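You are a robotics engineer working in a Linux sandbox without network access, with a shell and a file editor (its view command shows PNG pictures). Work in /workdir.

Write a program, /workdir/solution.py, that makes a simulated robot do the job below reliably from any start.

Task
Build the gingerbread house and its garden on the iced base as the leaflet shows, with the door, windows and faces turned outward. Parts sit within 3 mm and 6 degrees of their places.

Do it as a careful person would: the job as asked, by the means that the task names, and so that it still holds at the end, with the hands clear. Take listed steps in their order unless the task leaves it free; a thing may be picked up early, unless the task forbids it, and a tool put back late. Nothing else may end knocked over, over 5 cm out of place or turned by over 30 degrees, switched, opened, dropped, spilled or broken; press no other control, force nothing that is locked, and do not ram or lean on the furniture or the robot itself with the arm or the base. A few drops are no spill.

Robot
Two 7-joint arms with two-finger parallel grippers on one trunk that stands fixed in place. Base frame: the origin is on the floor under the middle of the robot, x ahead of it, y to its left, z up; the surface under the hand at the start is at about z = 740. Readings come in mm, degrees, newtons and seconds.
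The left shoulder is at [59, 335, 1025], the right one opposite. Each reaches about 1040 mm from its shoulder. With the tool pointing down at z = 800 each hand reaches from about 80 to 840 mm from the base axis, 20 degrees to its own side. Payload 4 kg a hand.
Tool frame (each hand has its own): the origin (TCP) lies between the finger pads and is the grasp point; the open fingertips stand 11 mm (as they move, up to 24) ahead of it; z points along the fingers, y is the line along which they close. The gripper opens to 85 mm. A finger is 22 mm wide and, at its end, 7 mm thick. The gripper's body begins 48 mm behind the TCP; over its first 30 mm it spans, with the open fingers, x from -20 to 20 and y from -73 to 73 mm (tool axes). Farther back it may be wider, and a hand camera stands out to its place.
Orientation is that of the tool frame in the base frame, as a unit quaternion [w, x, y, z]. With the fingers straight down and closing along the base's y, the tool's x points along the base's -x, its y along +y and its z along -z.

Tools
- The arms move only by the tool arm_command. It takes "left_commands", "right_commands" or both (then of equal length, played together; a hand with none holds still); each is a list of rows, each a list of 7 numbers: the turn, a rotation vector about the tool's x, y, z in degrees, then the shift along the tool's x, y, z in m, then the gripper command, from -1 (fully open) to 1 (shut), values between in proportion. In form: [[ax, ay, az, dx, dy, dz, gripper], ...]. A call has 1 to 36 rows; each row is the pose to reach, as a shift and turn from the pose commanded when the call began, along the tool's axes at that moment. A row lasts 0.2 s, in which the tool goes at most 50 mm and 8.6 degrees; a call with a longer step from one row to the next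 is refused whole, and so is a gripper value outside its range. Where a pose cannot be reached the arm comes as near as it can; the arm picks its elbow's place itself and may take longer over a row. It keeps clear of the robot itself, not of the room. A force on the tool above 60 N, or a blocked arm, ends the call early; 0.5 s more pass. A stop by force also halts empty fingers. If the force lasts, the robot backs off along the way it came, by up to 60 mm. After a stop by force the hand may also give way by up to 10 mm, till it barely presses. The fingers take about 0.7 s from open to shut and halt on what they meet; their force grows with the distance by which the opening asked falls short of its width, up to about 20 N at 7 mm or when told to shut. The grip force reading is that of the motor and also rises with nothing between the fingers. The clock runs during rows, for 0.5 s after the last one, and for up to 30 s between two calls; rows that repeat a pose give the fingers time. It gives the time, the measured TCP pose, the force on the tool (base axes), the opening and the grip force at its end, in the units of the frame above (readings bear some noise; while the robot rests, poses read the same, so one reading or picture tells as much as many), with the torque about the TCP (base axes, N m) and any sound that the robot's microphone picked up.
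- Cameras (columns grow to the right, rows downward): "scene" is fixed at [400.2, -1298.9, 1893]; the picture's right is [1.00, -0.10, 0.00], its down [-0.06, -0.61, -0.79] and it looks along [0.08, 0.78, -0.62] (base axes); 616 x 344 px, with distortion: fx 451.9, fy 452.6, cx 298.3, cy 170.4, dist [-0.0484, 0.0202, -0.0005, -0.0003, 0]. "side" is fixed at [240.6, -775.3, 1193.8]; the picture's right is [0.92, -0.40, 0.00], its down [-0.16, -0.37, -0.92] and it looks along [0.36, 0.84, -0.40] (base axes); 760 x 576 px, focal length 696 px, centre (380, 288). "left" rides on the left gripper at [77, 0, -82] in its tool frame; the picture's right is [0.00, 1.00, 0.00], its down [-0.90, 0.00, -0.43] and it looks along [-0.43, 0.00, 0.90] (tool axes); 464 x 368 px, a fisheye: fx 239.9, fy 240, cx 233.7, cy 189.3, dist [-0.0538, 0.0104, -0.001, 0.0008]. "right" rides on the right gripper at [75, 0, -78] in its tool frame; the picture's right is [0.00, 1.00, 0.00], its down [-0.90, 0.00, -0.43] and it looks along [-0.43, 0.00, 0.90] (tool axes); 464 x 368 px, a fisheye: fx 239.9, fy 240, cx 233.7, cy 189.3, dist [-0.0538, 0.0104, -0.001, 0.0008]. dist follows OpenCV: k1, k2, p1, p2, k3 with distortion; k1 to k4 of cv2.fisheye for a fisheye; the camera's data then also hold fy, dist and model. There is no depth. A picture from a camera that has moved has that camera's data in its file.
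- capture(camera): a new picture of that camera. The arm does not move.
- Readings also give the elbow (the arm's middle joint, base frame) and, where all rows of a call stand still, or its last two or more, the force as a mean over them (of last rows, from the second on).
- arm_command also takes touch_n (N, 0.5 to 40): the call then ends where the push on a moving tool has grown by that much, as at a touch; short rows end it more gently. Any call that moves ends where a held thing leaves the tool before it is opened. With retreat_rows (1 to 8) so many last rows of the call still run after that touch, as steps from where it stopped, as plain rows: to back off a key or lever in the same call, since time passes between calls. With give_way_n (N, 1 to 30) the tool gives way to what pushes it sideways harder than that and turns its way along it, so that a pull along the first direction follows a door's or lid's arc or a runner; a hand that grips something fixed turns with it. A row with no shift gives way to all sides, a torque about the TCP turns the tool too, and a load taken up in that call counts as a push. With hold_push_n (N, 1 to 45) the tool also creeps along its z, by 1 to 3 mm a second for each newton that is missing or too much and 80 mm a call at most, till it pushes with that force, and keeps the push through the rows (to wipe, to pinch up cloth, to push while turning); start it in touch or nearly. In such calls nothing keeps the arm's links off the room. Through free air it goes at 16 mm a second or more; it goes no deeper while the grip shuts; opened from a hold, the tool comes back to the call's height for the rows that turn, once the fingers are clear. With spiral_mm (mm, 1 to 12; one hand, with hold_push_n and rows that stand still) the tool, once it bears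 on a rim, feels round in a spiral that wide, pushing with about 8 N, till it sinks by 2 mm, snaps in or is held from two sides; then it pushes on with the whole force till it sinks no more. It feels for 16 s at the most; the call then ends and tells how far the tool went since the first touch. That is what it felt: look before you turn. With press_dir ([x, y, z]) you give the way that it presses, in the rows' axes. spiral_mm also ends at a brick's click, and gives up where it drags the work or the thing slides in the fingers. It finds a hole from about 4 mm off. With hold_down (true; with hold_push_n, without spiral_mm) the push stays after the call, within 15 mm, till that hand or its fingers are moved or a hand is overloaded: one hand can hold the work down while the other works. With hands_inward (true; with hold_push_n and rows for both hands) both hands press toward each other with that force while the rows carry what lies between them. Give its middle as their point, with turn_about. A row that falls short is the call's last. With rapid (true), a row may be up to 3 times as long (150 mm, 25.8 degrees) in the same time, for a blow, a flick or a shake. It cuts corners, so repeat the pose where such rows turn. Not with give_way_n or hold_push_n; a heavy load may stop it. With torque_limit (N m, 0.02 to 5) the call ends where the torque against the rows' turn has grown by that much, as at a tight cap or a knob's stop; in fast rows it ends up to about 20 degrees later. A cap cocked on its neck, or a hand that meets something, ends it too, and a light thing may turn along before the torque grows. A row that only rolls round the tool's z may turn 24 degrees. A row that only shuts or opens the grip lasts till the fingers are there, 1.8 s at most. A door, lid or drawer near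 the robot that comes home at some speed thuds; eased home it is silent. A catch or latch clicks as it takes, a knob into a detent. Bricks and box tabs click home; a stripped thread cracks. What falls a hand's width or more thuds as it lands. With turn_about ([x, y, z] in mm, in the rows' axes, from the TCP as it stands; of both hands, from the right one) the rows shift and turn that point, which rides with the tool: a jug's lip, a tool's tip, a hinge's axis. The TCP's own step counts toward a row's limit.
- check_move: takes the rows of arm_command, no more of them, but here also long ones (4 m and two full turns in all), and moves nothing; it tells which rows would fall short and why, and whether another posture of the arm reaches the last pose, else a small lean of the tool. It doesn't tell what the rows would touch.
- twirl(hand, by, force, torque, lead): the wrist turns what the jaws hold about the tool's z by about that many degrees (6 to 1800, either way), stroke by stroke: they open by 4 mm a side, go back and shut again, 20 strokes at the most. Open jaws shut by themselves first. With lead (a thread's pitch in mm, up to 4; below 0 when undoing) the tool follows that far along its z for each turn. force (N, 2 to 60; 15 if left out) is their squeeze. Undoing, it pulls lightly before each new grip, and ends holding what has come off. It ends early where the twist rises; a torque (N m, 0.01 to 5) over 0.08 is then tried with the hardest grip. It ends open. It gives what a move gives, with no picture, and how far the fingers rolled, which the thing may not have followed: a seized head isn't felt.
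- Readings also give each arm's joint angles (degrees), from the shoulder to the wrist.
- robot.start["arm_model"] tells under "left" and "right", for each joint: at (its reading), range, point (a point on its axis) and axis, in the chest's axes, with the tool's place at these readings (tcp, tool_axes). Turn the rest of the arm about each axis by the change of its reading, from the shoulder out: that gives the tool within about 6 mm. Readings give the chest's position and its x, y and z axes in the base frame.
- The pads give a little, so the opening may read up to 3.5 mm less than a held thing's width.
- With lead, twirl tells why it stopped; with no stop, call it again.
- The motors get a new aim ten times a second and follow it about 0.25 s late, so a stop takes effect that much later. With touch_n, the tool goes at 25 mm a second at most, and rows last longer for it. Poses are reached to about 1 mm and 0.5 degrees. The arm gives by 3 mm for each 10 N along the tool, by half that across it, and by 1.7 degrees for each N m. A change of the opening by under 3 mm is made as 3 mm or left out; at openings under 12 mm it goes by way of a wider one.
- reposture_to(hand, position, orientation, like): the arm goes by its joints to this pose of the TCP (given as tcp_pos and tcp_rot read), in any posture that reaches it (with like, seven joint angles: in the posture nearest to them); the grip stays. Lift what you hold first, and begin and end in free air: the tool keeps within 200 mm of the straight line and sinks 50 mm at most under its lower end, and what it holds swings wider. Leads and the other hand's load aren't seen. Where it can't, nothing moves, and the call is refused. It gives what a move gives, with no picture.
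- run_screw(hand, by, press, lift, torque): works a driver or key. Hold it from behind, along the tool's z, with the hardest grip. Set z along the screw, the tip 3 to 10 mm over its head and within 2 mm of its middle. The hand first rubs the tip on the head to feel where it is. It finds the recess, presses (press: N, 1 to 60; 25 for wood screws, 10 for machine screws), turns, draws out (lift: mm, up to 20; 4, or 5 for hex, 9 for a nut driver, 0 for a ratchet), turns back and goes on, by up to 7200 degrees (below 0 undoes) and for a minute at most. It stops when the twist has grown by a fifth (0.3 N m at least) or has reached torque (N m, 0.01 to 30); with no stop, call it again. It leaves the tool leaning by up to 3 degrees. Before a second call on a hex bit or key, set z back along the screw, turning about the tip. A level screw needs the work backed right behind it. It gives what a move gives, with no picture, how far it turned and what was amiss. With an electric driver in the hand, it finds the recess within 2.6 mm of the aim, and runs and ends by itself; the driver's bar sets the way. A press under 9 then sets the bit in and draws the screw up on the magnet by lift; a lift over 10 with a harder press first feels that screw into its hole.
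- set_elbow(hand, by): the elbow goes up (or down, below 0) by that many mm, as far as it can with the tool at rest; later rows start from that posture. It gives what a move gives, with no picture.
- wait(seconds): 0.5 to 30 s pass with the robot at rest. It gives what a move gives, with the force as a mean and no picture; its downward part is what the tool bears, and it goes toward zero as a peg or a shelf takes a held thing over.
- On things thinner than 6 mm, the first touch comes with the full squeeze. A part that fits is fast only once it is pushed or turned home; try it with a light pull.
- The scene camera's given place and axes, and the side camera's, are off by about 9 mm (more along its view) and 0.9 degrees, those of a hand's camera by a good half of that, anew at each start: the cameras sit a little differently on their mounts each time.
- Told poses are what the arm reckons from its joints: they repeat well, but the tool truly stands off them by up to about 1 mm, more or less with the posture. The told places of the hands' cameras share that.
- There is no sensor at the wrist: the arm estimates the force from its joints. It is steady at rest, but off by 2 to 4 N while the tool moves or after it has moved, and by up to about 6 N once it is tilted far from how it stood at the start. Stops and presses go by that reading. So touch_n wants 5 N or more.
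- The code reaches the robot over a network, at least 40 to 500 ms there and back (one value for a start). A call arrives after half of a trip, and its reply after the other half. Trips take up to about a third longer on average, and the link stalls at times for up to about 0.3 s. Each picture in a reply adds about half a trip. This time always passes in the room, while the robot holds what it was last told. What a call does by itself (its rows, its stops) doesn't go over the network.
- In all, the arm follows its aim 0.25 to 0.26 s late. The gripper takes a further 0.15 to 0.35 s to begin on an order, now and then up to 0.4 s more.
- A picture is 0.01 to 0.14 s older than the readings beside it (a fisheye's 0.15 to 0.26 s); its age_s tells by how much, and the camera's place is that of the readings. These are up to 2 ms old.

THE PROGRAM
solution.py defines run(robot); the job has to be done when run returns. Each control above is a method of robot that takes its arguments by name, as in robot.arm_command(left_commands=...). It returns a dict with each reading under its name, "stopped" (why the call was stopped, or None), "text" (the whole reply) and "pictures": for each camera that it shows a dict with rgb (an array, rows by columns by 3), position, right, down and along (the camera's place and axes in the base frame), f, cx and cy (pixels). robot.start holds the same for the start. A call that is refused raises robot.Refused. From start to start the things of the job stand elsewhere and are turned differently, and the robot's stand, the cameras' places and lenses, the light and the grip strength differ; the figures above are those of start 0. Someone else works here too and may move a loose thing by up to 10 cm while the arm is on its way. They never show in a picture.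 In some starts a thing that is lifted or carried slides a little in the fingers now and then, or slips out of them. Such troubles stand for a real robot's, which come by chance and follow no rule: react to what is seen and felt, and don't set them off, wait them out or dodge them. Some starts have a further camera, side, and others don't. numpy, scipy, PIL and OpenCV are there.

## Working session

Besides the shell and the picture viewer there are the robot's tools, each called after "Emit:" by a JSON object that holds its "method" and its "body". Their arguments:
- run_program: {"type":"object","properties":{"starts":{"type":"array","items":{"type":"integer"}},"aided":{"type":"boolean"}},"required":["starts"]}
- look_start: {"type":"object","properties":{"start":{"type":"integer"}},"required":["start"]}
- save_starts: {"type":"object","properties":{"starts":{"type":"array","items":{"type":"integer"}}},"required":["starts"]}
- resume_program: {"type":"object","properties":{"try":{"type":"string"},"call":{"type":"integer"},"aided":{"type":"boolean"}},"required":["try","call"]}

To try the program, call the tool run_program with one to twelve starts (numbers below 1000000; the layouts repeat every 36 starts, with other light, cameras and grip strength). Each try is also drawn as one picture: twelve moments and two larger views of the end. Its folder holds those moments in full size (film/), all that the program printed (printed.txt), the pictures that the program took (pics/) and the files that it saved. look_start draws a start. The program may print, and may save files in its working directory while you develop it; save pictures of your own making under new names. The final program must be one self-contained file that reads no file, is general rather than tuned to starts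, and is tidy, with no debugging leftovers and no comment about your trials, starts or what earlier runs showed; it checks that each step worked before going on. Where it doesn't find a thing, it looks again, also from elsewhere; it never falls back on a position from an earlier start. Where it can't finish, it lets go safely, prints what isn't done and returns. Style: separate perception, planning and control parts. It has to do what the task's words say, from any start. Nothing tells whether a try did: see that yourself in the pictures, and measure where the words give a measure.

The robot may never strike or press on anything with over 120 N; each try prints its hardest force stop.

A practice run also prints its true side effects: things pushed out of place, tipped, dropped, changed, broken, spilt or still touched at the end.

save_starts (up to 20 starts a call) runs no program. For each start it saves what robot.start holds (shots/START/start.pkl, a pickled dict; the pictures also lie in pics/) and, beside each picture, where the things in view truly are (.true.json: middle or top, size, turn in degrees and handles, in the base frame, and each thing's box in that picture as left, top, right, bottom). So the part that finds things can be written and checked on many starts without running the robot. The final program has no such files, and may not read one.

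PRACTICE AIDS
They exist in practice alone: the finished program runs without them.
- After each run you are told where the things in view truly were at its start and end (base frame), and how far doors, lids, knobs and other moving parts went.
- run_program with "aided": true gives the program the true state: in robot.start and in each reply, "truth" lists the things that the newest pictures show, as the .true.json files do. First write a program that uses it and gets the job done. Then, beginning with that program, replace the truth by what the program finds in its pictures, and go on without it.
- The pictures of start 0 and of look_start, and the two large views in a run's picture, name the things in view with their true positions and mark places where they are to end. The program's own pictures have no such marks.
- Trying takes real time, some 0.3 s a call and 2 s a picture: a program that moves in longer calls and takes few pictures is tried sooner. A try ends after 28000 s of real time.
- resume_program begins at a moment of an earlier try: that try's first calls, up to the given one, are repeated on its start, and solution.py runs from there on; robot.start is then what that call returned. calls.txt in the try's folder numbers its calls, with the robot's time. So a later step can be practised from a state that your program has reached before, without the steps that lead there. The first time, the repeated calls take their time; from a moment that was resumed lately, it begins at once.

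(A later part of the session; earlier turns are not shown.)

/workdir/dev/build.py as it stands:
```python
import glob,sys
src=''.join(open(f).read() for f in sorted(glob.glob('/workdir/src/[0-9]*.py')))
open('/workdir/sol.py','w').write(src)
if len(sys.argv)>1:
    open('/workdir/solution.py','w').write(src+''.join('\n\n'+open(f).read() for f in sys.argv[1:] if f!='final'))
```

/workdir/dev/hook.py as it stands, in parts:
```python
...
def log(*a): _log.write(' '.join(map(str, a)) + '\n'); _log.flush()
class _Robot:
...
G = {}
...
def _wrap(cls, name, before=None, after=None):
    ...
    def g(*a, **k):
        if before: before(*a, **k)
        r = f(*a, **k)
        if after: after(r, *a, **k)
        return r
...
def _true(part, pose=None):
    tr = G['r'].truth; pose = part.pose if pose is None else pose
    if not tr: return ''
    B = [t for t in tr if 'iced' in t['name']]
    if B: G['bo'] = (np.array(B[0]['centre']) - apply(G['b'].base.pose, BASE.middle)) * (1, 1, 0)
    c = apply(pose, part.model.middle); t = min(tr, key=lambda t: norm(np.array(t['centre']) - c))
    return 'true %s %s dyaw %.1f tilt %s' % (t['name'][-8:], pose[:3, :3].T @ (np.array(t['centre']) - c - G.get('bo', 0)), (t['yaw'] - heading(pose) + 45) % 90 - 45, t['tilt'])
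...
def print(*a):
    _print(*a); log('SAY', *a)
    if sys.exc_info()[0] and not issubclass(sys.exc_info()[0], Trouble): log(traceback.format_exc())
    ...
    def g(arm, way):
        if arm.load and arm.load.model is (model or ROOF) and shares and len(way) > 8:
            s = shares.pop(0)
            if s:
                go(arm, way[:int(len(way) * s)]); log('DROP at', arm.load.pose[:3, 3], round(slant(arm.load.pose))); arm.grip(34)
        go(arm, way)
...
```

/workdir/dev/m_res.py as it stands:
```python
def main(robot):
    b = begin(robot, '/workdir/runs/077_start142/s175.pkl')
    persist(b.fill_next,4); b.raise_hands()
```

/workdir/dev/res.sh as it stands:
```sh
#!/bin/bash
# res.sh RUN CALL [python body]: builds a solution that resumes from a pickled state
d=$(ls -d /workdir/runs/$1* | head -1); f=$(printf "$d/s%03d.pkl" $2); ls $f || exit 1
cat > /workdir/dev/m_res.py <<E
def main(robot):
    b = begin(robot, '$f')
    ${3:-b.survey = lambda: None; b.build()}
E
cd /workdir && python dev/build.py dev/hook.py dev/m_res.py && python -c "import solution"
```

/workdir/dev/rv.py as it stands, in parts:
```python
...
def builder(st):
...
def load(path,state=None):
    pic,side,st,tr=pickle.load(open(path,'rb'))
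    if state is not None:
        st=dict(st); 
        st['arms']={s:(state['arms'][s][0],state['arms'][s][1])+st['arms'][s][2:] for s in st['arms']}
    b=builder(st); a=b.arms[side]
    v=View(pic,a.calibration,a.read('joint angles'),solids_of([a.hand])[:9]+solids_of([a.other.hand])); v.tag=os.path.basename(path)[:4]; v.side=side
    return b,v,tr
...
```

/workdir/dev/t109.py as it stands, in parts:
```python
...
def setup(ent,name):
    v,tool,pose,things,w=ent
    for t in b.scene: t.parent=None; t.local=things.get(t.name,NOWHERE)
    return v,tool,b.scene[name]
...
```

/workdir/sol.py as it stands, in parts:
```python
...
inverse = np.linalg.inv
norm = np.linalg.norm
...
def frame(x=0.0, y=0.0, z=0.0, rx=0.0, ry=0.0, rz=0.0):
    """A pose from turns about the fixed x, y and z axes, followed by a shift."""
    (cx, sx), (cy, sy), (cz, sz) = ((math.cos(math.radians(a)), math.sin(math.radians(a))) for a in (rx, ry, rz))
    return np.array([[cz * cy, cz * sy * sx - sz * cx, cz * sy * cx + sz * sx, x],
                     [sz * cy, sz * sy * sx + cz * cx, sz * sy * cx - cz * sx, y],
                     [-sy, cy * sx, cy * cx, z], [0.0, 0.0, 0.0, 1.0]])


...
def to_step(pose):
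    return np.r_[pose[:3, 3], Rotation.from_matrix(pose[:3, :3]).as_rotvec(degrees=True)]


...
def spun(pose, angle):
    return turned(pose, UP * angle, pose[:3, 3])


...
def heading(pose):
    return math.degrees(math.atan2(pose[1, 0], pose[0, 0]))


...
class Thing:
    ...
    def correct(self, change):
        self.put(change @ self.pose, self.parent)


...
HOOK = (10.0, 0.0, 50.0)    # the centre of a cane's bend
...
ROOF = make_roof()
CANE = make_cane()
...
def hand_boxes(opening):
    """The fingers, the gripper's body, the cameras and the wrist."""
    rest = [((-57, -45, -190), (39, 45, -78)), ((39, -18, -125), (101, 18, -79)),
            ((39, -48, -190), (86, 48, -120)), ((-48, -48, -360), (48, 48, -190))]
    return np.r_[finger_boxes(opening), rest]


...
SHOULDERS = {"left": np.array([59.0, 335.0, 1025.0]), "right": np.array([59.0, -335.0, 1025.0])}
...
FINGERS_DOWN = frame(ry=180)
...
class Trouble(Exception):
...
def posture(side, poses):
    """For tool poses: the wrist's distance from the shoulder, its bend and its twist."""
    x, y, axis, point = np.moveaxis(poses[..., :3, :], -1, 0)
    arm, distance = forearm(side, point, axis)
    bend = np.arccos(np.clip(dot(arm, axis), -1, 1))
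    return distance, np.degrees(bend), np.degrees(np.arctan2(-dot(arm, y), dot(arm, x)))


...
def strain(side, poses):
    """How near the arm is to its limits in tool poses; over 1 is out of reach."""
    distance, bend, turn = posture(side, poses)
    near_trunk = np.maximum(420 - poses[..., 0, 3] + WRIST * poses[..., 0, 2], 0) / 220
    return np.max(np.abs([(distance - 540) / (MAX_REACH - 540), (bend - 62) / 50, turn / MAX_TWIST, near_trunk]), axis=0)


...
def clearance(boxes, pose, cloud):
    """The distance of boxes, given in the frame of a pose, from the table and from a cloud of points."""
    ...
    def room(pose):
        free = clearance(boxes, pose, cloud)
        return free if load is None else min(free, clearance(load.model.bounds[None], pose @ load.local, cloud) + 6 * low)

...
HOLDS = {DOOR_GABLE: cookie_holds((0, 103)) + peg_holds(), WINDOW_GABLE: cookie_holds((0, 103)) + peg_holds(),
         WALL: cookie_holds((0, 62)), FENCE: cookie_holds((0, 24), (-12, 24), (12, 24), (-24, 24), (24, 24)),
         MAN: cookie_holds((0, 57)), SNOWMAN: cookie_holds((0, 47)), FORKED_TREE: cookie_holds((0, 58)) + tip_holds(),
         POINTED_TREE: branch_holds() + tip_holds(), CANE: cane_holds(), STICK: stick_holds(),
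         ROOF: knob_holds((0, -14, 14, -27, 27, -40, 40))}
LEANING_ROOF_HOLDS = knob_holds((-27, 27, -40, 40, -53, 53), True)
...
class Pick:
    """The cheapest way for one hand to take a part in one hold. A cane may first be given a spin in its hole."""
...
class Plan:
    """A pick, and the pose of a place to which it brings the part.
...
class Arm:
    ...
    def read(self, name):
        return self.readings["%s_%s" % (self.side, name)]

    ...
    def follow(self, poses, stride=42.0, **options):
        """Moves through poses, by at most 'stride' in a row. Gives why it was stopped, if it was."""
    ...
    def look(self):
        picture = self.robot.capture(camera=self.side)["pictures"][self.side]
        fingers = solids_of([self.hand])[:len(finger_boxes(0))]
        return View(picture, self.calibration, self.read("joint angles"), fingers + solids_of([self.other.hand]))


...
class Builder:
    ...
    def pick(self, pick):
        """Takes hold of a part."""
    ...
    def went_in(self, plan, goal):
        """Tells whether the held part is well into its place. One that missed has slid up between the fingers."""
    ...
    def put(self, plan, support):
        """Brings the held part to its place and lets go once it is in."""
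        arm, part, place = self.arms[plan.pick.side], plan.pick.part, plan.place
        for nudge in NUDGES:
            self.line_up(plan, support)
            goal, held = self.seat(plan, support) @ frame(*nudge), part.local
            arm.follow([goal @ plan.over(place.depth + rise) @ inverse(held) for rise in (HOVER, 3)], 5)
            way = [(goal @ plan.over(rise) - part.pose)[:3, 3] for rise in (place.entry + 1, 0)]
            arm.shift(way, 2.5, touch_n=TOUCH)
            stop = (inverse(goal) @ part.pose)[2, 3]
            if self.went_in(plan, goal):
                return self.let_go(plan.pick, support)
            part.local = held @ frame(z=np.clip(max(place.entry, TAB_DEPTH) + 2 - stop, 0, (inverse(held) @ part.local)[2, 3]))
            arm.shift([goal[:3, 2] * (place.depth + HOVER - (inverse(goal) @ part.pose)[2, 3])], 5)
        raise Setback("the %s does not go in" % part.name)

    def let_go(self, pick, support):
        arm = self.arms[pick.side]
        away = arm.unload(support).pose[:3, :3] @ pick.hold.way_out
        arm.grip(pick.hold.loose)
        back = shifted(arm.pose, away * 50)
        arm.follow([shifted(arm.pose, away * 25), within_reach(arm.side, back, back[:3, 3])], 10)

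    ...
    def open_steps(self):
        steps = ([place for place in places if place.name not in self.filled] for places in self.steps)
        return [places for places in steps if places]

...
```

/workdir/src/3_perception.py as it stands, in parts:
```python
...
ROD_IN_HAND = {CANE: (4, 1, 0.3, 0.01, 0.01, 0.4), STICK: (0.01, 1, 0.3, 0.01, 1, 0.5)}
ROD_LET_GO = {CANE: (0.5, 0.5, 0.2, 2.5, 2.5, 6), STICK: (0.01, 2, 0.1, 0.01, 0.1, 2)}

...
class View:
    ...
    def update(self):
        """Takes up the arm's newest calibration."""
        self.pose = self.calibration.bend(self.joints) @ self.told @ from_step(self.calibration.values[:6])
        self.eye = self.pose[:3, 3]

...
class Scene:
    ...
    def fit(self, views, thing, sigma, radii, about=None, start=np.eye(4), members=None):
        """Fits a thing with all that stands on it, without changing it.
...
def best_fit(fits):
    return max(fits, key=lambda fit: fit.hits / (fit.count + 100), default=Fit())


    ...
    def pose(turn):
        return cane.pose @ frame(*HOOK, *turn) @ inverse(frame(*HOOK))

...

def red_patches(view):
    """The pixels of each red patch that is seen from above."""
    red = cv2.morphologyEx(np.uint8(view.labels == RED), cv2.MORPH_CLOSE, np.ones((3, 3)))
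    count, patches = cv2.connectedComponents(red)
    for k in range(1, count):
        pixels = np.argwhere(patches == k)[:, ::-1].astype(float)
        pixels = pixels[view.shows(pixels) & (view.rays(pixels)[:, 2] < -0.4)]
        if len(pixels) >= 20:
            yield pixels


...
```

```bash
cd /workdir && cat > dev/t112.py <<'E'
from dev.rv import *
st=pickle.load(open('runs/080_start148/end.pkl','rb')); b=builder(st)
roof=b.scene['second roof']; place=b.open_steps()[0][0]
print(place.name, heading(roof.pose), heading(b.base.pose@place.poses[0]), (b.base.pose@place.poses[0])[:3,3])
cloud=b.scene.cloud(without=[roof])
for side in SHOULDERS:
  for hold in HOLDS[ROOF]+LEANING_ROOF_HOLDS:
    pk=Pick(side,roof,hold,cloud)
    pl=Plan(pk,place,place.poses[0])
    tools=b.base.pose@pl.tools
    s=strain(side,tools).max(); c=min(clearance(hand_boxes(hold.loose),t,cloud) for t in tools)
    if s<1.1 and c>0.5:
        tool=roof.pose@hold.tool
        print(side,to_step(hold.tool@FINGERS_DOWN).round(),'place',round(s,2),round(c,1),'pick',round(strain(side,tool),2),round(clearance(hand_boxes(hold.wide),tool,cloud),1),np.round(posture(side,tool)),np.round(posture(side,tools[0])))
E
python -m dev.t112; ls runs/080_start148; python - <<'E'
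import json,glob
print(open(glob.glob('/workdir/runs/080_start148/printed.txt')[0]).read()[-1500:])
E
```

```text
left roof 37.55643609553501 3.2084935529429552 [614.11 -24.96 843.86]
left [ -8.   0.  34.   0. -40.   0.] place 0.91 20.0 pick 0.67 0.0 [664.  70.  84.] [693.  81. 138.]
left [ -4.   7.  34. -42.  24. 114.] place 0.79 11.0 pick 0.94 0.0 [537.  15. -40.] [670.  73.  34.]
left [ -5.   3.  35. -35.   9. 146.] place 1.09 15.9 pick 0.48 5.3 [629.  51. -56.] [725.  97.  -6.]
left [ -7.   4.  34. -52.  14. 142.] place 0.71 14.5 pick 0.52 0.0 [574.  40. -84.] [655.  65.  -6.]
left [ -8.   0.  34. -62.   0. 169.] place 0.91 20.0 pick 0.67 0.0 [664.  70. -96.] [693.  81. -42.]
left [ -4.   7.  34. -21. -36. -57.] place 0.92 11.0 pick 0.94 0.0 [537.  15. 140.] [ 670.   73. -146.]
left [ -5.   3.  35.  -7. -26. -29.] place 1.09 15.9 pick 0.76 0.0 [629.  51. 124.] [725.  97. 174.]
left [ -7.   4.  34. -10. -39. -29.] place 1.08 14.5 pick 0.59 0.0 [574.  40.  96.] [655.  65. 174.]
left [ -8.   0.  34.   0. -40.   0.] place 0.91 20.0 pick 0.67 0.0 [664.  70.  84.] [693.  81. 138.]
left [-10.   0.  31.   0. -53.   0.] place 0.79 19.0 pick 0.58 0.0 [647.  71.  70.] [635.  62. 126.]
left [  0.  10.  31. -41.  41.  83.] place 0.87 10.9 pick 0.79 0.0 [528.  22. 117.] [688.  85.  68.]
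left [ -4.   7.  34. -42.  24. 114.] place 0.79 11.0 pick 0.94 0.0 [537.  15. -40.] [670.  73.  34.]
left [ -5.   8.  31. -55.  32. 110.] place 0.43 11.4 pick 0.89 0.0 [ 479.   18. -144.] [604.  52.  47.]
left [ -5.   3.  35. -35.   9. 146.] place 1.09 15.9 pick 0.48 5.3 [629.  51. -56.] [725.  97.  -6.]
left [ -7.   4.  34. -52.  14. 142.] place 0.71 14.5 pick 0.52 0.0 [574.  40. -84.] [655.  65.  -6.]
left [ -8.   5.  31. -68.  18. 136.] place 0.45 12.9 pick 0.73 0.0 [ 530.   42. -119.] [582.  39.  -7.]
left [ -8.   0.  34. -62.   0. 169.] place 0.91 20.0 pick 0.67 0.0 [664.  70. -96.] [693.  81. -42.]
left [-10.   0.  31. -80.   0. 161.] place 0.6 19.0 pick 0.68 0.0 [ 647.   71. -110.] [635.  62. -54.]
left [  0.  10.  31. -41. -41. -83.] place 0.87 10.9 pick 0.79 0.0 [528.  22. -63.] [ 688.   85. -112.]
left [ -4.   7.  34. -21. -36. -57.] place 0.92 11.0 pick 0.94 0.0 [537.  15. 140.] [ 670.   73. -146.]
left [ -5.   8.  31. -28. -48. -56.] place 0.84 11.4 pick 0.88 0.0 [479.  18.  36.] [ 604.   52. -133.]
left [ -5.   3.  35.  -7. -26. -29.] place 1.09 15.9 pick 0.76 0.0 [629.  51. 124.] [725.  97. 174.]
left [ -7.   4.  34. -10. -39. -29.] place 1.08 14.5 pick 0.59 0.0 [574.  40.  96.] [655.  65. 174.]
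left [ -8.   5.  31. -14. -52. -28.] place 1.07 12.9 pick 0.41 0.0 [530.  42.  61.] [582.  39. 173.]
right [ -8.   0.  34.   0. -40.   0.] place 0.92 20.0 pick 1.11 0.0 [ 582.   19. -179.] [ 669.   76. -147.]
right [ -5.  -3.  35.   7. -26.  29.] place 1.09 15.9 pick 0.83 0.8 [683.  60. 134.] [719.  97. 176.]
right [ -7.  -4.  34.  10. -39.  29.] place 1.08 14.5 pick 0.72 0.0 [634.  41. 116.] [649.  68. 175.]
right [ -4.  -7.  34.  21. -36.  57.] place 0.88 11.0 pick 1.02 11.6 [730.  86.  99.] [680.  81. 140.]
right [ -8.   0.  34. -62.   0. 169.] place 0.79 20.0 pick 0.86 0.0 [582.  19.   1.] [669.  76.  33.]
right [  -5.   -3.   35.   35.    9. -146.] place 1.06 15.9 pick 0.77 3.3 [683.  60. -46.] [719.  97.  -4.]
right [  -7.   -4.   34.   52.   14. -142.] place 0.69 14.5 pick 0.5 0.0 [634.  41. -64.] [649.  68.  -5.]
right [  -4.   -7.   34.   42.   24. -114.] place 0.85 11.0 pick 1.02 11.6 [730.  86. -81.] [680.  81. -40.]
right [ -8.   0.  34.   0. -40.   0.] place 0.92 20.0 pick 1.11 0.0 [ 582.   19. -179.] [ 669.   76. -147.]
right [-10.   0.  31.   0. -53.   0.] place 0.85 19.0 pick 1.1 0.0 [524.   7. -19.] [ 605.   56. -135.]
right [ -5.  -3.  35.   7. -26.  29.] place 1.09 15.9 pick 0.83 0.8 [683.  60. 134.] [719.  97. 176.]
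right [ -7.  -4.  34.  10. -39.  29.] place 1.08 14.5 pick 0.72 0.0 [634.  41. 116.] [649.  68. 175.]
right [ -8.  -5.  31.  14. -52.  28.] place 1.07 12.9 pick 0.58 0.0 [594.  33.  83.] [576.  43. 173.]
right [ -4.  -7.  34.  21. -36.  57.] place 0.88 11.0 pick 1.02 11.6 [730.  86.  99.] [680.  81. 140.]
right [ -5.  -8.  31.  28. -48.  56.] place 0.8 11.4 pick 0.96 0.0 [718.  80.  88.] [620.  62. 127.]
right [ -0. -10.  31.  41. -41.  83.] place 1.01 10.9 pick 1.66 -2.6 [848. 108.  75.] [712.  98. 112.]
right [ -8.   5.  31. -68.  18. 136.] place 0.89 12.9 pick 0.68 0.0 [549.  34. 110.] [689.  89.  67.]
right [ -8.   0.  34. -62.   0. 169.] place 0.79 20.0 pick 0.86 0.0 [582.  19.   1.] [669.  76.  33.]
right [-10.   0.  31. -80.   0. 161.] place 0.44 19.0 pick 1.1 0.0 [524.   7. 161.] [605.  56.  45.]
right [  -5.   -3.   35.   35.    9. -146.] place 1.06 15.9 pick 0.77 3.3 [683.  60. -46.] [719.  97.  -4.]
right [  -7.   -4.   34.   52.   14. -142.] place 0.69 14.5 pick 0.5 0.0 [634.  41. -64.] [649.  68.  -5.]
right [  -8.   -5.   31.   68.   18. -136.] place 0.39 12.9 pick 0.6 0.0 [594.  33. -97.] [576.  43.  -7.]
right [  -4.   -7.   34.   42.   24. -114.] place 0.85 11.0 pick 1.02 11.6 [730.  86. -81.] [680.  81. -40.]
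right [  -5.   -8.   31.   55.   32. -110.] place 0.52 11.4 pick 0.96 11.8 [718.  80. -92.] [620.  62. -53.]
right [ -0. -10.  31.  41.  41. -83.] place 1.01 10.9 pick 1.66 10.8 [ 848.  108. -105.] [712.  98. -68.]
right [ -8.   5.  31. -14. -52. -28.] place 0.89 12.9 pick 0.56 0.0 [549.  34. -70.] [ 689.   89. -113.]
calls.txt
end.pkl
film
film.png
log.txt
pics
printed.txt
s027.pkl
s070.pkl
s083.pkl
s117.pkl
s136.pkl
s156.pkl
s178.pkl
s201.pkl
s219.pkl
solution.py
v003.pkl
v004.pkl
v007.pkl
v009.pkl
v011.pkl
v013.pkl
v015.pkl
v019.pkl
v021.pkl
v023.pkl
v025.pkl
v027.pkl
v036.pkl
v047.pkl
v048.pkl
v051.pkl
v053.pkl
v055.pkl
v057.pkl
v059.pkl
v062.pkl
v064.pkl
v066.pkl
v068.pkl
v070.pkl
v072.pkl
v079.pkl
v085.pkl
v093.pkl
v094.pkl
v097.pkl
v099.pkl
v101.pkl
v103.pkl
v105.pkl
v109.pkl
v111.pkl
v113.pkl
v115.pkl
v117.pkl
v119.pkl
v129.pkl
v132.pkl
v136.pkl
v139.pkl
v149.pkl
v152.pkl
v156.pkl
v158.pkl
v171.pkl
v174.pkl
v178.pkl
v182.pkl
v194.pkl
v197.pkl
v201.pkl
v205.pkl
v212.pkl
v215.pkl
v219.pkl
v222.pkl
v230.pkl
v232.pkl
v234.pkl
Setback: the second roof slipped out of the hand.
Setback: the left roof is out of reach.
Setback: the left roof is out of reach.
Setback: the left roof is out of reach.
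Setback: the left roof is out of reach.
Setback: the left roof is out of reach.
Stopped: the left roof is out of reach. Not done: left roof, gingerbread man, snowman, forked tree, peppermint stick, right fence, left fence, pointed tree, right cane, left cane.
```

```bash
cd /workdir && cat dev/t109.py | head -40; python - <<'E'
import numpy as np
np.set_printoptions(precision=1,suppress=True,linewidth=200)
R=np.vstack([np.load('/tmp/r0.npy'),np.load('/tmp/r1.npy')])
print(len(R)); k=np.argsort(-abs(R[:,-1]))[:14]; print(R[k]); k=np.argsort(-abs(R[:,0]))[:14]; print(R[k])
E
grep -n "def spun" -A4 src/1_geometry.py; grep -n "CANE_Y\|GABLE_Y" src/2_kit.py | head -4
```

```text
from dev.rv import *
import sys
D=pickle.load(open('dev/canes4.pkl','rb'))
b=builder(pickle.load(open('runs/080_start145/end.pkl','rb')))
def setup(ent,name):
    v,tool,pose,things,w=ent
    for t in b.scene: t.parent=None; t.local=things.get(t.name,NOWHERE)
    return v,tool,b.scene[name]
if __name__=='__main__':
  R=[]
  for run,tags,name,which,y,ent in D[int(sys.argv[1])::2]:
    row=[]
    for k in (0,1):
        v,tool,cane=setup(ent[k],name)
        if k==0:
            p0=cane.pose; measure_in_hand(b.scene,v,cane,tool); measure_stem(b.scene,v,cane)
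        about=cane.pose@frame(*HOOK)
        f=best_fit(b.scene.fit([v],cane,(0.5,2,1,0.01,0.01,10),(4,3,2,2),about,about@frame(rz=s)@inverse(about)) for s in (-8,0,8))
        goal=b.base.pose@[p for p in b.steps[-1] if p.name.startswith(which)][0].poses[0]
        e=to_step(inverse(goal)@f.change@cane.pose)
        row+=[e[5]-y,f.score]
    print(run,which[0],y,'err %.1f %.2f  %.1f %.2f'%tuple(row))
59
[[ -0.4   0.   -5.1  -6.   -5.1   0.1  -5.2  -5.8  -5.2]
 [ 10.    0.   -3.7  -4.6  -3.6  -5.3  -3.5  -3.1  -3.9]
 [  0.2   0.   -1.8  -1.2  -2.   10.7  -0.   -0.5  -3.7]
 [  0.    1.   -1.9   0.6  -1.6 -10.5  -3.6  -3.7  -3.1]
 [  0.    0.   -2.8  -1.8  -2.1 -11.   -2.8  -2.8  -2.7]
 [  0.8   0.   -2.8  -2.8  -2.6   5.1  -2.7  -2.7  -2.6]
 [ -0.6   1.    2.5   1.8   0.7   9.9   1.8   2.8   2.5]
 [  0.5   0.   -2.   -1.7  -1.1   1.1  -1.8  -1.1  -2.3]
 [-14.    1.    2.6   3.7   0.3  -4.    2.8   2.1   2.2]
 [ -0.4   1.   -2.1  -0.2  -0.9  -7.1  -1.1  -5.8  -2.1]
 [  0.5   1.   -0.9   0.2  -2.2  -7.5  -1.   -1.2  -2.1]
 [  0.    0.   -1.8  -2.6  -1.9  -2.3  -2.   -2.1  -2. ]
 [  0.9   0.   -1.7  -2.5  -1.4   3.9  -2.1  -1.7  -1.7]
 [  0.8   1.   -1.4  -0.8  -0.9  -6.6  -1.   -1.4  -1.6]]
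[[-14.    1.    2.6   3.7   0.3  -4.    2.8   2.1   2.2]
 [ 12.    1.   -1.2  -0.3  -1.1  -4.9  -0.8  -1.4  -1.2]
 [ 10.    0.   -3.7  -4.6  -3.6  -5.3  -3.5  -3.1  -3.9]
 [  6.4   1.   -1.7  -1.5  -1.5 -12.9  -1.8  -3.4  -1.4]
 [  6.    1.   -0.5   1.3  -0.1   2.6  -0.6  -0.4  -0.2]
 [  3.3   1.   -0.9   0.5  -0.4  -4.5  -0.3  -0.4  -0.2]
 [ -2.9   0.   -8.5  -4.9  -5.6  24.9  -4.8  -5.3   0.1]
 [ -2.2   0.    0.5  -1.   -1.6  10.6   0.3   0.4   0.7]
 [  1.7   1.   -0.9  -0.2  -0.2  -3.4  -0.7  -0.8  -0.8]
 [ -1.5   1.   -3.    4.4  -3.   -4.8  -1.   -1.6  -1.4]
 [ -1.4   0.   -2.2  -3.7  -2.    4.    0.2   4.6  -0.6]
 [  1.4   1.    0.6   2.7   0.6  -7.9   0.1   0.3   0.7]
 [  1.3   0.   -0.4  -1.9  -0.4   3.   -0.3  -0.3  -1. ]
 [  1.1   1.    0.4   0.2  -1.3  -5.5   0.9  -1.5   1.5]]
71:def spun(pose, angle):
72-    return turned(pose, UP * angle, pose[:3, 3])
73-
74-
75-def gap(a, b):
48:    slots = [(HOUSE_X, y, 63.4) for y in GABLE_Y] + [(x, y, 31.2) for x, y in GARDEN_SLOTS.values()]
50:    outlines += [circle(x, CANE_Y, 5.55, 12) for x in CANE_X]
103:HOUSE_X, GABLE_Y = -30.0, (-15.0, 85.0)
104:CANE_X, CANE_Y = (-58.0, -14.0), -80.0
```

```bash
cd /workdir && cat > dev/ed43.py <<'E'
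from dev.ed import *
sub(3,'''ROD_LET_GO = {''','''TWISTED = (0.5, 2, 1, 0.01, 0.01, 10)
ROD_LET_GO = {''')
sub(3,'''def red_patches(view):''','''def measure_twist(scene, view, cane):
    """Finds how a held cane has twisted about the upright through its hook."""
    hook = cane.pose @ frame(*HOOK)
    starts = (hook @ frame(rz=turn) @ inverse(hook) for turn in (-8, 0, 8))
    cane.correct(best_fit(scene.fit([view], cane, TWISTED, (8, 5, 3, 3), hook, start) for start in starts).change)


def red_patches(view):''')
sub(6,'''            if self.went_in(plan, goal):
                return self.let_go(plan.pick, support)
''','''            if self.went_in(plan, goal):
                if part.model is CANE and support is self.base:
                    self.untwist(plan.pick, goal)
                return self.let_go(plan.pick, support)
''')
sub(6,'''    def let_go(self, pick, support):''','''    def untwist(self, pick, goal):
        """Turns a cane that has twisted between the fingers true in its hole, as far as the hand has room."""
        arm, cane = self.arms[pick.side], pick.part
        cloud = self.scene.cloud(without=[cane])
        for _ in range(2):
            measure_twist(self.scene, arm.look(), cane)
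            angle = to_step(inverse(cane.pose) @ goal)[5]
            way = (spun(cane.pose, turn) @ inverse(cane.local) for turn in np.linspace(0, angle, 9))
            way = list(itertools.takewhile(lambda tool: clearance(hand_boxes(pick.hold.loose), tool, cloud) > 0, way))
            if abs(angle) < 4 or len(way) < 2:
                break
            arm.follow(way, 5)

    def let_go(self, pick, support):''')
E
python -m dev.ed43; cat >> dev/hook.py <<'E'
_wrap(globals(), "measure_twist", before=lambda scene, view, part: G.update(p0=part.pose), after=lambda r, scene, view, part: log("    twist", to_step(inverse(G["p0"]) @ part.pose), _true(part)))
E
tail -22 dev/hook.py | cut -c1-220; dev/res.sh 080_start144 416
```

```text
def old_slots(b):
    b.base.local = b.base.local @ frame(1.4)
    for t in b.scene:
        if t.parent is b.base: t.local = frame(-1.4) @ t.local
    b.filled = {k: (n, frame(-1.4) @ g) for k, (n, g) in b.filled.items()}
    for rack, contents in RACK_CONTENTS.items():
        for n, m, p in contents:
            if m is CANE and b.scene[n].parent is b.scene[rack]: b.scene[n].local = p
def dropping(b, shares, model=None):
    go = Arm.go
    def g(arm, way):
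        if arm.load and arm.load.model is (model or ROOF) and shares and len(way) > 8:
            s = shares.pop(0)
            if s:
                go(arm, way[:int(len(way) * s)]); log('DROP at', arm.load.pose[:3, 3], round(slant(arm.load.pose))); arm.grip(34)
        go(arm, way)
    Arm.go = g
def until(b, name):
    k = [i for i, s in enumerate(b.steps) if name in s[0].name][0]; b.steps = b.steps[:k + 1]
_wrap(globals(), 'find_roof', after=lambda r, scene, view, roof: log('  find_roof', None if r is None else (r[:3, 3], round(heading(r), 1), round(slant(r), 1), _true(roof, r))))
_wrap(Builder, 'spot_roof', after=lambda r, b, view, roof: r and log('  spot_roof', roof.pose[:3, 3], round(slant(roof.pose), 1), _true(roof)))
_wrap(globals(), "measure_twist", before=lambda scene, view, part: G.update(p0=part.pose), after=lambda r, scene, view, part: log("    twist", to_step(inverse(G["p0"]) @ part.pose), _true(part)))
/workdir/runs/080_start144/s416.pkl
```

Emit:
{"method": "resume_program", "body": {"try": "runs/080_start144", "call": 416}}

```text
start 144: the program ran to its end; ended at 1185 s after 43 calls; force stops 0; side effects: none; picture: runs/081_start144/film.png
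truly, at the start (base frame, mm): iced gingerbread base middle [510.0, 38.0, 755.0], turned 178.0 degrees; gingerbread wall middle [612.0, 354.0, 783.0], turned -87.0 degrees; gingerbread wall middle [660.0, 356.0, 783.0], turned -87.0 degrees; gingerbread door gable middle [708.0, 359.0, 813.0], turned -87.0 degrees; gingerbread window gable middle [756.0, 361.0, 813.0], turned -87.0 degrees; gingerbread fence middle [620.0, -184.0, 770.0], turned -93.0 degrees; gingerbread fence middle [614.0, -288.0, 770.0], turned -93.0 degrees; gingerbread man middle [686.0, -170.0, 787.0], turned -93.0 degrees; snowman cookie middle [682.0, -244.0, 781.0], turned -93.0 degrees; forked tree cookie middle [750.0, -191.0, 790.0], turned -93.0 degrees; pointed tree cookie middle [744.0, -295.0, 794.0], turned -93.0 degrees; gingerbread roof middle [371.0, 241.0, 753.0], turned 89.0 degrees; candy cane middle [658.0, -323.0, 784.0], turned -93.0 degrees; gingerbread roof middle [403.0, -272.0, 753.0], turned -164.0 degrees; candy cane middle [698.0, -325.0, 784.0], turned -93.0 degrees; garden cookie rack middle [682.0, -239.0, 749.0], turned -93.0 degrees
truly, at the end (base frame, mm): iced gingerbread base middle [433.0, 1.0, 748.0], turned 179.0 degrees; gingerbread wall middle [413.0, -34.0, 793.0], turned -91.0 degrees; gingerbread wall middle [514.0, -34.0, 793.0], turned 89.0 degrees; gingerbread door gable middle [464.0, 16.0, 811.0], turned 180.0 degrees; gingerbread window gable middle [463.0, -84.0, 811.0], turned 0.0 degrees; gingerbread fence middle [542.0, 92.0, 768.0], turned 179.0 degrees; gingerbread fence middle [325.0, 95.0, 768.0], turned 180.0 degrees; gingerbread man middle [394.0, 74.0, 785.0], turned 180.0 degrees; snowman cookie middle [329.0, 37.0, 779.0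], turned 180.0 degrees; forked tree cookie middle [328.0, -48.0, 788.0], turned 179.0 degrees; pointed tree cookie middle [329.0, -48.0, 804.0], turned -91.0 degrees; gingerbread roof middle [512.0, -34.0, 854.0], turned -1.0 degrees; candy cane middle [658.0, -324.0, 783.0], turned -93.0 degrees; gingerbread roof middle [414.0, -34.0, 854.0], turned 180.0 degrees; candy cane middle [698.0, -326.0, 783.0], turned -93.0 degrees; peppermint stick middle [463.0, -35.0, 884.0], turned 180.0 degrees
Setback: the peppermint stick was not in its place.
Setback: the peppermint stick was not in its place.
Setback: the peppermint stick was not in its place.
Setback: the peppermint stick was not in its place.
Setback: the peppermint stick was not in its place.
Stopped: the peppermint stick was not in its place. Not done: right cane, left cane.
```

```bash
cd /workdir && dev/res.sh 080_start144 416 "b.survey = b.make_room = lambda: None; b.build()"
```

```text
/workdir/runs/080_start144/s416.pkl
```

Emit:
{"method": "resume_program", "body": {"try": "runs/080_start144", "call": 416}}

```text
start 144: the program ran to its end; ended at 1200 s after 69 calls; force stops 0; side effects: none; picture: runs/082_start144/film.png
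truly, at the start (base frame, mm): iced gingerbread base middle [510.0, 38.0, 755.0], turned 178.0 degrees; gingerbread wall middle [612.0, 354.0, 783.0], turned -87.0 degrees; gingerbread wall middle [660.0, 356.0, 783.0], turned -87.0 degrees; gingerbread door gable middle [708.0, 359.0, 813.0], turned -87.0 degrees; gingerbread window gable middle [756.0, 361.0, 813.0], turned -87.0 degrees; gingerbread fence middle [620.0, -184.0, 770.0], turned -93.0 degrees; gingerbread fence middle [614.0, -288.0, 770.0], turned -93.0 degrees; gingerbread man middle [686.0, -170.0, 787.0], turned -93.0 degrees; snowman cookie middle [682.0, -244.0, 781.0], turned -93.0 degrees; forked tree cookie middle [750.0, -191.0, 790.0], turned -93.0 degrees; pointed tree cookie middle [744.0, -295.0, 794.0], turned -93.0 degrees; gingerbread roof middle [371.0, 241.0, 753.0], turned 89.0 degrees; candy cane middle [658.0, -323.0, 784.0], turned -93.0 degrees; gingerbread roof middle [403.0, -272.0, 753.0], turned -164.0 degrees; candy cane middle [698.0, -325.0, 784.0], turned -93.0 degrees; garden cookie rack middle [682.0, -239.0, 749.0], turned -93.0 degrees
truly, at the end (base frame, mm): iced gingerbread base middle [433.0, 1.0, 748.0], turned 179.0 degrees; gingerbread wall middle [413.0, -34.0, 793.0], turned -91.0 degrees; gingerbread wall middle [514.0, -34.0, 793.0], turned 89.0 degrees; gingerbread door gable middle [464.0, 16.0, 811.0], turned 180.0 degrees; gingerbread window gable middle [463.0, -84.0, 811.0], turned 0.0 degrees; gingerbread fence middle [542.0, 92.0, 768.0], turned 179.0 degrees; gingerbread fence middle [325.0, 95.0, 768.0], turned 180.0 degrees; gingerbread man middle [394.0, 74.0, 785.0], turned 180.0 degrees; snowman cookie middle [329.0, 37.0, 779.0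], turned 180.0 degrees; forked tree cookie middle [328.0, -48.0, 788.0], turned 179.0 degrees; pointed tree cookie middle [329.0, -48.0, 804.0], turned -91.0 degrees; gingerbread roof middle [512.0, -33.0, 854.0], turned 0.0 degrees; candy cane middle [435.0, 81.0, 782.0], turned 180.0 degrees; gingerbread roof middle [414.0, -34.0, 854.0], turned 180.0 degrees; candy cane middle [504.0, 80.0, 782.0], turned 0.0 degrees; peppermint stick middle [463.0, -35.0, 884.0], turned 180.0 degrees
Setback: the left cane does not sit in its place.
```

```bash
cd /workdir && grep -n "PICK\|twist\|DONE\|SAY\|SPIN\|!!" runs/082_start144/log.txt; grep -A14 "twist" runs/082_start144/log.txt | head -40 | cut -c1-200
```

```text
1:PICK rear cane right call 416 cost 0.0 lean 0 hold [ 10.2   0.   68.6  -0.   -0.  -90. ] cpu 2
21:    twist [ 0.06  0.63 -0.07  0.    0.   -3.21] 
36:  DONE left cane False est [  0.2   0.   -0.    0.5   6.2 -10.4] 
37:SAY Setback: the left cane does not sit in its place.
38:PICK rear cane right call 437 cost 0.4 lean 0 hold [ 10.2   0.   68.6  -0.   -0.  -90. ] cpu 7
58:    twist [ 0.05  0.64 -0.97  0.    0.   -7.29] 
61:    twist [ 0.1  -0.01 -0.93  0.    0.   -1.06] 
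68:  DONE left cane True est [ 0.2  0.  -0.   0.5  4.5 -0.6] 
69:SPIN front cane -90
70:PICK front cane right call 456 cost 0.0 lean 0 hold [ 10.2   0.   68.6  -0.   -0.  -90. ] cpu 11
80:PICK front cane right call 464 cost 1.0 lean 0 hold [10.2 -0.  68.6  0.  -0.  90. ] cpu 12
100:    twist [ 0.05  1.05 -1.07 -0.    0.   -0.67] 
107:  DONE right cane True est [ 0.1  0.1 -0.  -0.3  4.9  0.2] 
    twist [ 0.06  0.63 -0.07  0.    0.   -3.21] 
  grip 430 right 35 35.3 0.0
  move 431 right [501.58  82.18 875.47] err [ 0.02 -0.03  0.19  0.01  0.01 -0.01] F [1.5, 1.9, 1.0] w 35.3 0.0 j [ 37  49 -12  65   9  67  41] tw -36 t 1097.0 
  move 432 right [492.77  65.08 891.53] err [ 0.42  0.22 -0.86  0.17 -0.25  0.22] F [2.2, 1.7, 1.0] w 84.8 0.2 j [38 39 -4 81 -1 51 13] tw -0 t 1100.4 
  look v433 right t 1100.4
    fit base 1 [-0.35 -0.36 -0.    0.   -0.    0.06] 83/116
    measured True rear cane 
  move 434 right [467.11  20.64 915.64] err [-0.05  0.63 -0.14 -0.03  0.13  0.01] F [-0.7, 2.7, 1.7] w 84.8 0.1 j [ 15  28 -26 108   2  21  57] tw -46 t 1102.9 
  look v435 right t 1102.9
    fit base 1 [-0.23  0.15 -0.   -0.    0.    0.05] 31/69
    measured True rear cane 
  move 436 right [489.29  59.06 930.92] err [-0.07 -0.27  0.87  0.1  -0.   -0.12] F [0.1, 0.3, -0.2] w 84.8 0.0 j [ 52  36  20  80 -19  57 -64] tw 90 t 1107.6 
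  look v437 right t 1107.6
    fit base 1 [ 0.11 -0.45  0.   -0.    0.    0.07] 21/35
    measured True rear cane 
--
    twist [ 0.05  0.64 -0.97  0.    0.   -7.29] 
  move 451 right [501.39  82.16 825.76] err [ 0.03  0.   -0.2  -0.03 -0.11 -0.2 ] F [1.1, -0.2, 1.3] w 27.2 11.7 j [ 38  52 -10  67  10  62  47] tw -41 t 1129.0 
  look v452 right t 1129.0
    twist [ 0.1  -0.01 -0.93  0.    0.   -1.06] 
  grip 453 right 35 35.3 0.0
  move 454 right [501.33  82.17 876.05] err [ 0.3   0.25 -0.21 -0.08  0.08  0.07] F [0.4, 0.0, -0.5] w 35.3 0.1 j [ 38  49 -11  64  10  68  48] tw -42 t 1133.0 
  move 455 right [493.07  64.33 891.53] err [-0.3   0.49  0.42  0.12 -0.15  0.14] F [-0.2, 2.0, 1.4] w 85.1 0.1 j [39 39 -2 81 -2 51 15] tw -0 t 1136.5 
  look v456 right t 1136.5
    fit base 1 [ 0.2  -1.21 -0.    0.   -0.    0.03] 86/114
    measured True rear cane 
  DONE left cane True est [ 0.2  0.  -0.   0.5  4.5 -0.6] 
SPIN front cane -90
PICK front cane right call 456 cost 0.0 lean 0 hold [ 10.2   0.   68.6  -0.   -0.  -90. ] cpu 11
  move 457 right [ 659.36 -332.11  880.05] err [ 0.48 -0.15 -1.1  -0.26  0.08  0.02] F [-2.0, 1.3, 1.5] w 41.2 0.0 j [  2  47  12  66 -15  68   8] tw 9 t 1141.3 
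  look v458 right t 1141.3
    fit front cane 1 [ 0.07  0.03 -0.04 -0.41  1.34 -0.04] 62/83
  move 459 right [ 659.05 -333.06  864.56] err [-0.08  0.26  0.07 -0.23  0.11  0.  ] F [-0.8, 2.1, 1.7] w 41.2 0.1 j [  1  49  11  67 -16  67  10] tw 8 t 1142.8 
  move 460 right [ 659.01 -328.28  824.85] err [-0.24 -0.33  0.03  0.21 -0.14 -0.09] F [0.0, 2.0, 4.2] w 41.2 0.1 j [  1  51  10  69 -17  62  10] tw 8 t 1146.1 
--
    twist [ 0.05  1.05 -1.07 -0.    0.   -0.67] 
  grip 479 right 35 35.6 0.1
  move 480 right [436.57  81.85 875.63] err [ 0.16 -0.52 -0.42 -0.07  0.09 -0.01] F [0.0, 1.3, 0.1] w 35.6 0.1 j [ 42  42 -10  78   9  60  35] tw -28 t 1184.3 
  move 481 right [428.14  65.76 891.51] err [ 0.01  0.06 -0.45  0.01 -0.18  0.16] F [1.5, 1.1, 0.0] w 85.1 0.0 j [ 36  34 -16  91  10  46  53] tw -45 t 1187.3 
  look v482 right t 1187.3
```

```bash
cd /workdir && sed -n 1,22p runs/082_start144/log.txt | cut -c1-170; cat > dev/t113.py <<'E'
from dev.rv import *
import sys
for p in sys.argv[1:]:
    b,v,tr=load(p); cane=[a.load for a in b.arms.values() if a.load][0]
    goal=min((b.base.pose@pl.poses[0] for pl in b.steps[-1]),key=lambda g:norm(g[:3,3]-cane.pose[:3,3]))
    print(p,to_step(inverse(goal)@cane.pose))
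    hook=cane.pose@frame(*HOOK)
    for turn in (-20,-16,-12,-8,-4,0,4,8,12,16):
        f=b.scene.fit([v],cane,TWISTED,(8,5,3,3),hook,hook@frame(rz=turn)@inverse(hook))
        print('  ',turn,to_step(inverse(goal)@f.change@cane.pose),f.hits,f.count)
E
python dev/build.py; ls runs/082_start144/v*.pkl | head -30; python -m dev.t113 runs/082_start144/v429.pkl runs/082_start144/v428.pkl runs/082_start144/v450.pkl
```

```text
PICK rear cane right call 416 cost 0.0 lean 0 hold [ 10.2   0.   68.6  -0.   -0.  -90. ] cpu 2
  move 417 right [ 697.96 -334.6   880.05] err [ 0.93  0.2   0.55  0.09  0.04 -0.26] F [-1.0, 1.6, 1.1] w 40.9 0.2 j [  0  53   7  54 -12  74   5] tw 7 t 1073.5 
  look v418 right t 1073.5
    fit rear cane 1 [-0.09 -0.06 -0.04  0.6   1.49 -0.04] 65/81
  move 419 right [ 698.06 -335.26  864.51] err [-0.36 -0.34 -0.14  0.1  -0.11 -0.04] F [1.3, 1.3, 1.2] w 40.9 0.1 j [ -1  53   6  56 -13  71   7] tw 6 t 1075.1 
  move 420 right [ 698.71 -330.42  824.81] err [-0.28  0.01  0.53  0.1  -0.11 -0.03] F [-0.6, 1.4, 1.8] w 40.9 0.0 j [ -1  56   6  59 -13  66   7] tw 7 t 1078.3 
  grip 421 right 24.5 27.2 7.7
  move 422 right [ 698.19 -332.1   839.36] err [ 0.3  -0.65  0.16  0.07  0.04 -0.04] F [0.3, -0.6, 1.2] w 27.2 7.3 j [ -1  55   6  58 -13  68   7] tw 7 t 1081.7 
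  move 423 right [501.79  81.92 844.25] err [ 0.47 -0.63  0.19 -0.22 -0.19  0.35] F [1.2, 0.8, 0.8] w 26.9 11.8 j [ 38  51 -11  66  10  64  40] tw -34 t 1087.2 
PUT left cane call 423
  move 424 right [501.79  81.92 844.25] err [-0.02  0.78  0.08 -0.14  0.22  0.03] F [2.0, 0.0, 0.5] w 26.9 11.6 j [ 38  51 -11  66  10  64  41] tw -35 t 1088.2 
  look v425 right t 1088.2
    fit base 1 [-0.49  0.31 -0.    0.   -0.    0.03] 103/112
    measured True rear cane 
    stem [ 0.26 -1.05 -0.04 -1.2  -0.3  -0.  ] 
  move 426 right [501.72  82.73 837.34] err [-0.05  0.38  0.67 -0.03 -0.09  0.2 ] F [-1.0, 2.2, 3.3] w 26.9 11.9 j [ 37  51 -12  67   9  62  41] tw -36 t 1090.8 
  move 427 right [501.56  81.87 825.35] err [ 0.02  0.05  0.28 -0.02 -0.07  0.14] F [0.9, -0.5, 3.1] w 26.9 11.6 j [ 37  52 -12  68  10  60  41] tw -35 t 1092.6 
  look v428 right t 1092.6
    measured True rear cane 
  look v429 right t 1092.6
    twist [ 0.06  0.63 -0.07  0.    0.   -3.21] 
  grip 430 right 35 35.3 0.0
runs/082_start144/v418.pkl
runs/082_start144/v425.pkl
runs/082_start144/v428.pkl
runs/082_start144/v429.pkl
runs/082_start144/v433.pkl
runs/082_start144/v435.pkl
runs/082_start144/v437.pkl
runs/082_start144/v439.pkl
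runs/082_start144/v446.pkl
runs/082_start144/v449.pkl
runs/082_start144/v450.pkl
runs/082_start144/v452.pkl
runs/082_start144/v456.pkl
runs/082_start144/v458.pkl
runs/082_start144/v467.pkl
runs/082_start144/v474.pkl
runs/082_start144/v477.pkl
runs/082_start144/v478.pkl
runs/082_start144/v482.pkl
runs/082_start144/v429.pkl [ 0.07  0.03  2.17 -0.1  -0.02 -0.2 ]
   -20 [ 0.34  1.75  1.84 -0.1  -0.03 -7.66] 31 64
   -16 [  0.39   2.65   0.95  -0.1   -0.03 -11.52] 37 64
   -12 [ 0.22  1.51  1.98 -0.1  -0.03 -6.13] 33 65
   -8 [ 0.03  1.16  2.02 -0.1  -0.03 -4.89] 27 64
   -4 [ 0.07  0.69  2.05 -0.1  -0.02 -3.44] 27 66
   0 [ 0.16  0.83  2.08 -0.1  -0.02 -4.17] 29 65
   4 [ 0.09  1.21  2.23 -0.1  -0.03 -4.85] 30 64
   8 [ 0.14  0.67  2.1  -0.1  -0.02 -3.41] 32 65
   12 [ 0.15  0.74  2.14 -0.1  -0.02 -3.31] 30 65
   16 [ 0.09  0.5   1.94 -0.1  -0.02 -2.95] 27 66
runs/082_start144/v428.pkl [ 0.05  0.02  0.72 -0.1  -0.03 -0.2 ]
   -20 [  0.57   2.78  -0.07  -0.09  -0.04 -14.14] 44 62
   -16 [  0.57   2.84  -0.02  -0.09  -0.04 -14.23] 44 62
   -12 [  0.39   1.74  -0.42  -0.09  -0.04 -11.13] 38 63
   -8 [  0.38   1.65  -0.33  -0.09  -0.04 -10.5 ] 40 63
   -4 [ 0.28  1.29 -0.3  -0.09 -0.04 -9.08] 38 64
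   0 [ 0.28  1.15 -0.41 -0.09 -0.04 -8.89] 38 64
   4 [ 0.3   1.03 -0.44 -0.09 -0.04 -8.52] 38 64
   8 [ 0.29  1.19 -0.44 -0.09 -0.04 -9.07] 38 64
   12 [ 0.29  0.84 -0.36 -0.09 -0.04 -7.59] 37 64
   16 [ 0.2   0.83 -0.16 -0.09 -0.04 -6.95] 36 63
runs/082_start144/v450.pkl [ 0.   -0.06  0.96  0.24 -0.05 -0.04]
   -20 [ 0.06  1.28  0.15  0.25 -0.03 -9.59] 47 66
   -16 [ 0.06  0.96  0.19  0.25 -0.03 -8.39] 47 66
   -12 [ 0.05  1.09  0.25  0.25 -0.03 -8.7 ] 48 66
   -8 [ 0.05  0.85  0.09  0.25 -0.03 -8.16] 46 66
   -4 [ 0.03  0.67  0.09  0.25 -0.04 -7.45] 45 66
   0 [ 0.06  0.59 -0.01  0.25 -0.04 -7.34] 47 65
   4 [ 0.06  0.28 -0.13  0.25 -0.04 -6.51] 47 65
   8 [ 0.02  0.25 -0.05  0.25 -0.04 -6.13] 47 65
   12 [ 0.05  0.3  -0.07  0.25 -0.04 -6.3 ] 47 65
   16 [ 0.07  0.27 -0.05  0.25 -0.04 -6.12] 47 65
```

```bash
cd /workdir && cat > dev/t114.py <<'E'
from dev.t109 import *
V=[((0.5,2,1,0.01,0.01,10),(8,5,3,3),(-8,0,8)),
   ((0.5,2,1,0.01,0.01,10),(8,5,3,3),(-16,-8,0,8,16)),
   ((0.5,2,1,0.01,0.01,10),(8,5,3,3,3,2),(-12,0,12)),
   ((0.5,2,2,0.01,0.01,10),(8,5,3,3,3,2),(-12,0,12)),
   ((0.5,2,1,0.01,0.01,10),(12,6,3,2),(-12,0,12)),
   ((0.5,2,1,0.01,0.01,10),(8,5,3,3,3,3,3,3),(0,))]
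R=[]
for run,tags,name,which,y,ent in D[48+int(sys.argv[1])::2]:
    row=[]
    for sg,rad,st in V:
        v,tool,cane=setup(ent[1],name)
        about=cane.pose@frame(*HOOK)
        ft=best_fit(b.scene.fit([v],cane,sg,rad,about,about@frame(rz=s)@inverse(about)) for s in st)
        goal=b.base.pose@[p for p in b.steps[-1] if p.name.startswith(which)][0].poses[0]
        row.append(to_step(inverse(goal)@ft.change@cane.pose)[5]-y)
    R.append([y,which=='left']+row)
np.save('/tmp/r%s.npy'%sys.argv[1],R)
E
(python -m dev.t114 0 & python -m dev.t114 1; wait); python - <<'E'
import numpy as np
np.set_printoptions(precision=1,suppress=True,linewidth=200)
R=np.vstack([np.load('/tmp/r0.npy'),np.load('/tmp/r1.npy')])
print(R[:,2:].std(0),R[:,2:].mean(0),abs(R[:,2:]).max(0)); k=np.argsort(-abs(R[:,2:]).max(1))[:8]; print(R[k]); k=np.argsort(-abs(R[:,0]))[:7]; print(R[k])
E
```

```text
[1.4 2.1 1.5 1.6 2.3 1.7] [-0.6 -0.9 -0.8 -0.7 -0.9 -0.5] [ 5.2 12.8  5.4  6.4 13.9  7. ]
[[ -2.9   0.    0.1 -12.8  -3.8  -3.6 -13.9  -7. ]
 [ -0.4   0.   -5.2  -5.2  -5.4  -6.4  -7.7  -6.4]
 [ 10.    0.   -3.9  -3.9  -3.9  -3.9  -3.8  -3.6]
 [  0.2   0.   -3.7  -0.2  -3.   -3.1  -1.2  -1.9]
 [ -1.4   0.   -0.6  -0.6  -3.1  -2.6  -3.4   2.6]
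 [  0.    0.   -2.7  -3.2  -2.8  -2.9  -3.2  -2.6]
 [ -1.5   1.   -1.4  -2.5  -3.2  -1.9  -1.6  -0.2]
 [  0.    1.   -3.1  -3.1  -2.2  -3.   -1.9  -2.3]]
[[-14.    1.    2.2   2.2   2.    2.5   2.6   0. ]
 [ 12.    1.   -1.2  -1.2  -1.   -0.6  -1.   -1.6]
 [ 10.    0.   -3.9  -3.9  -3.9  -3.9  -3.8  -3.6]
 [  6.4   1.   -1.4  -1.4  -1.5  -1.8  -1.3  -1.9]
 [  6.    1.   -0.2  -0.2   0.1   0.1  -0.3   0.2]
 [  3.3   1.   -0.2  -1.4  -1.4  -1.1  -1.   -0.2]
 [ -2.9   0.    0.1 -12.8  -3.8  -3.6 -13.9  -7. ]]
```

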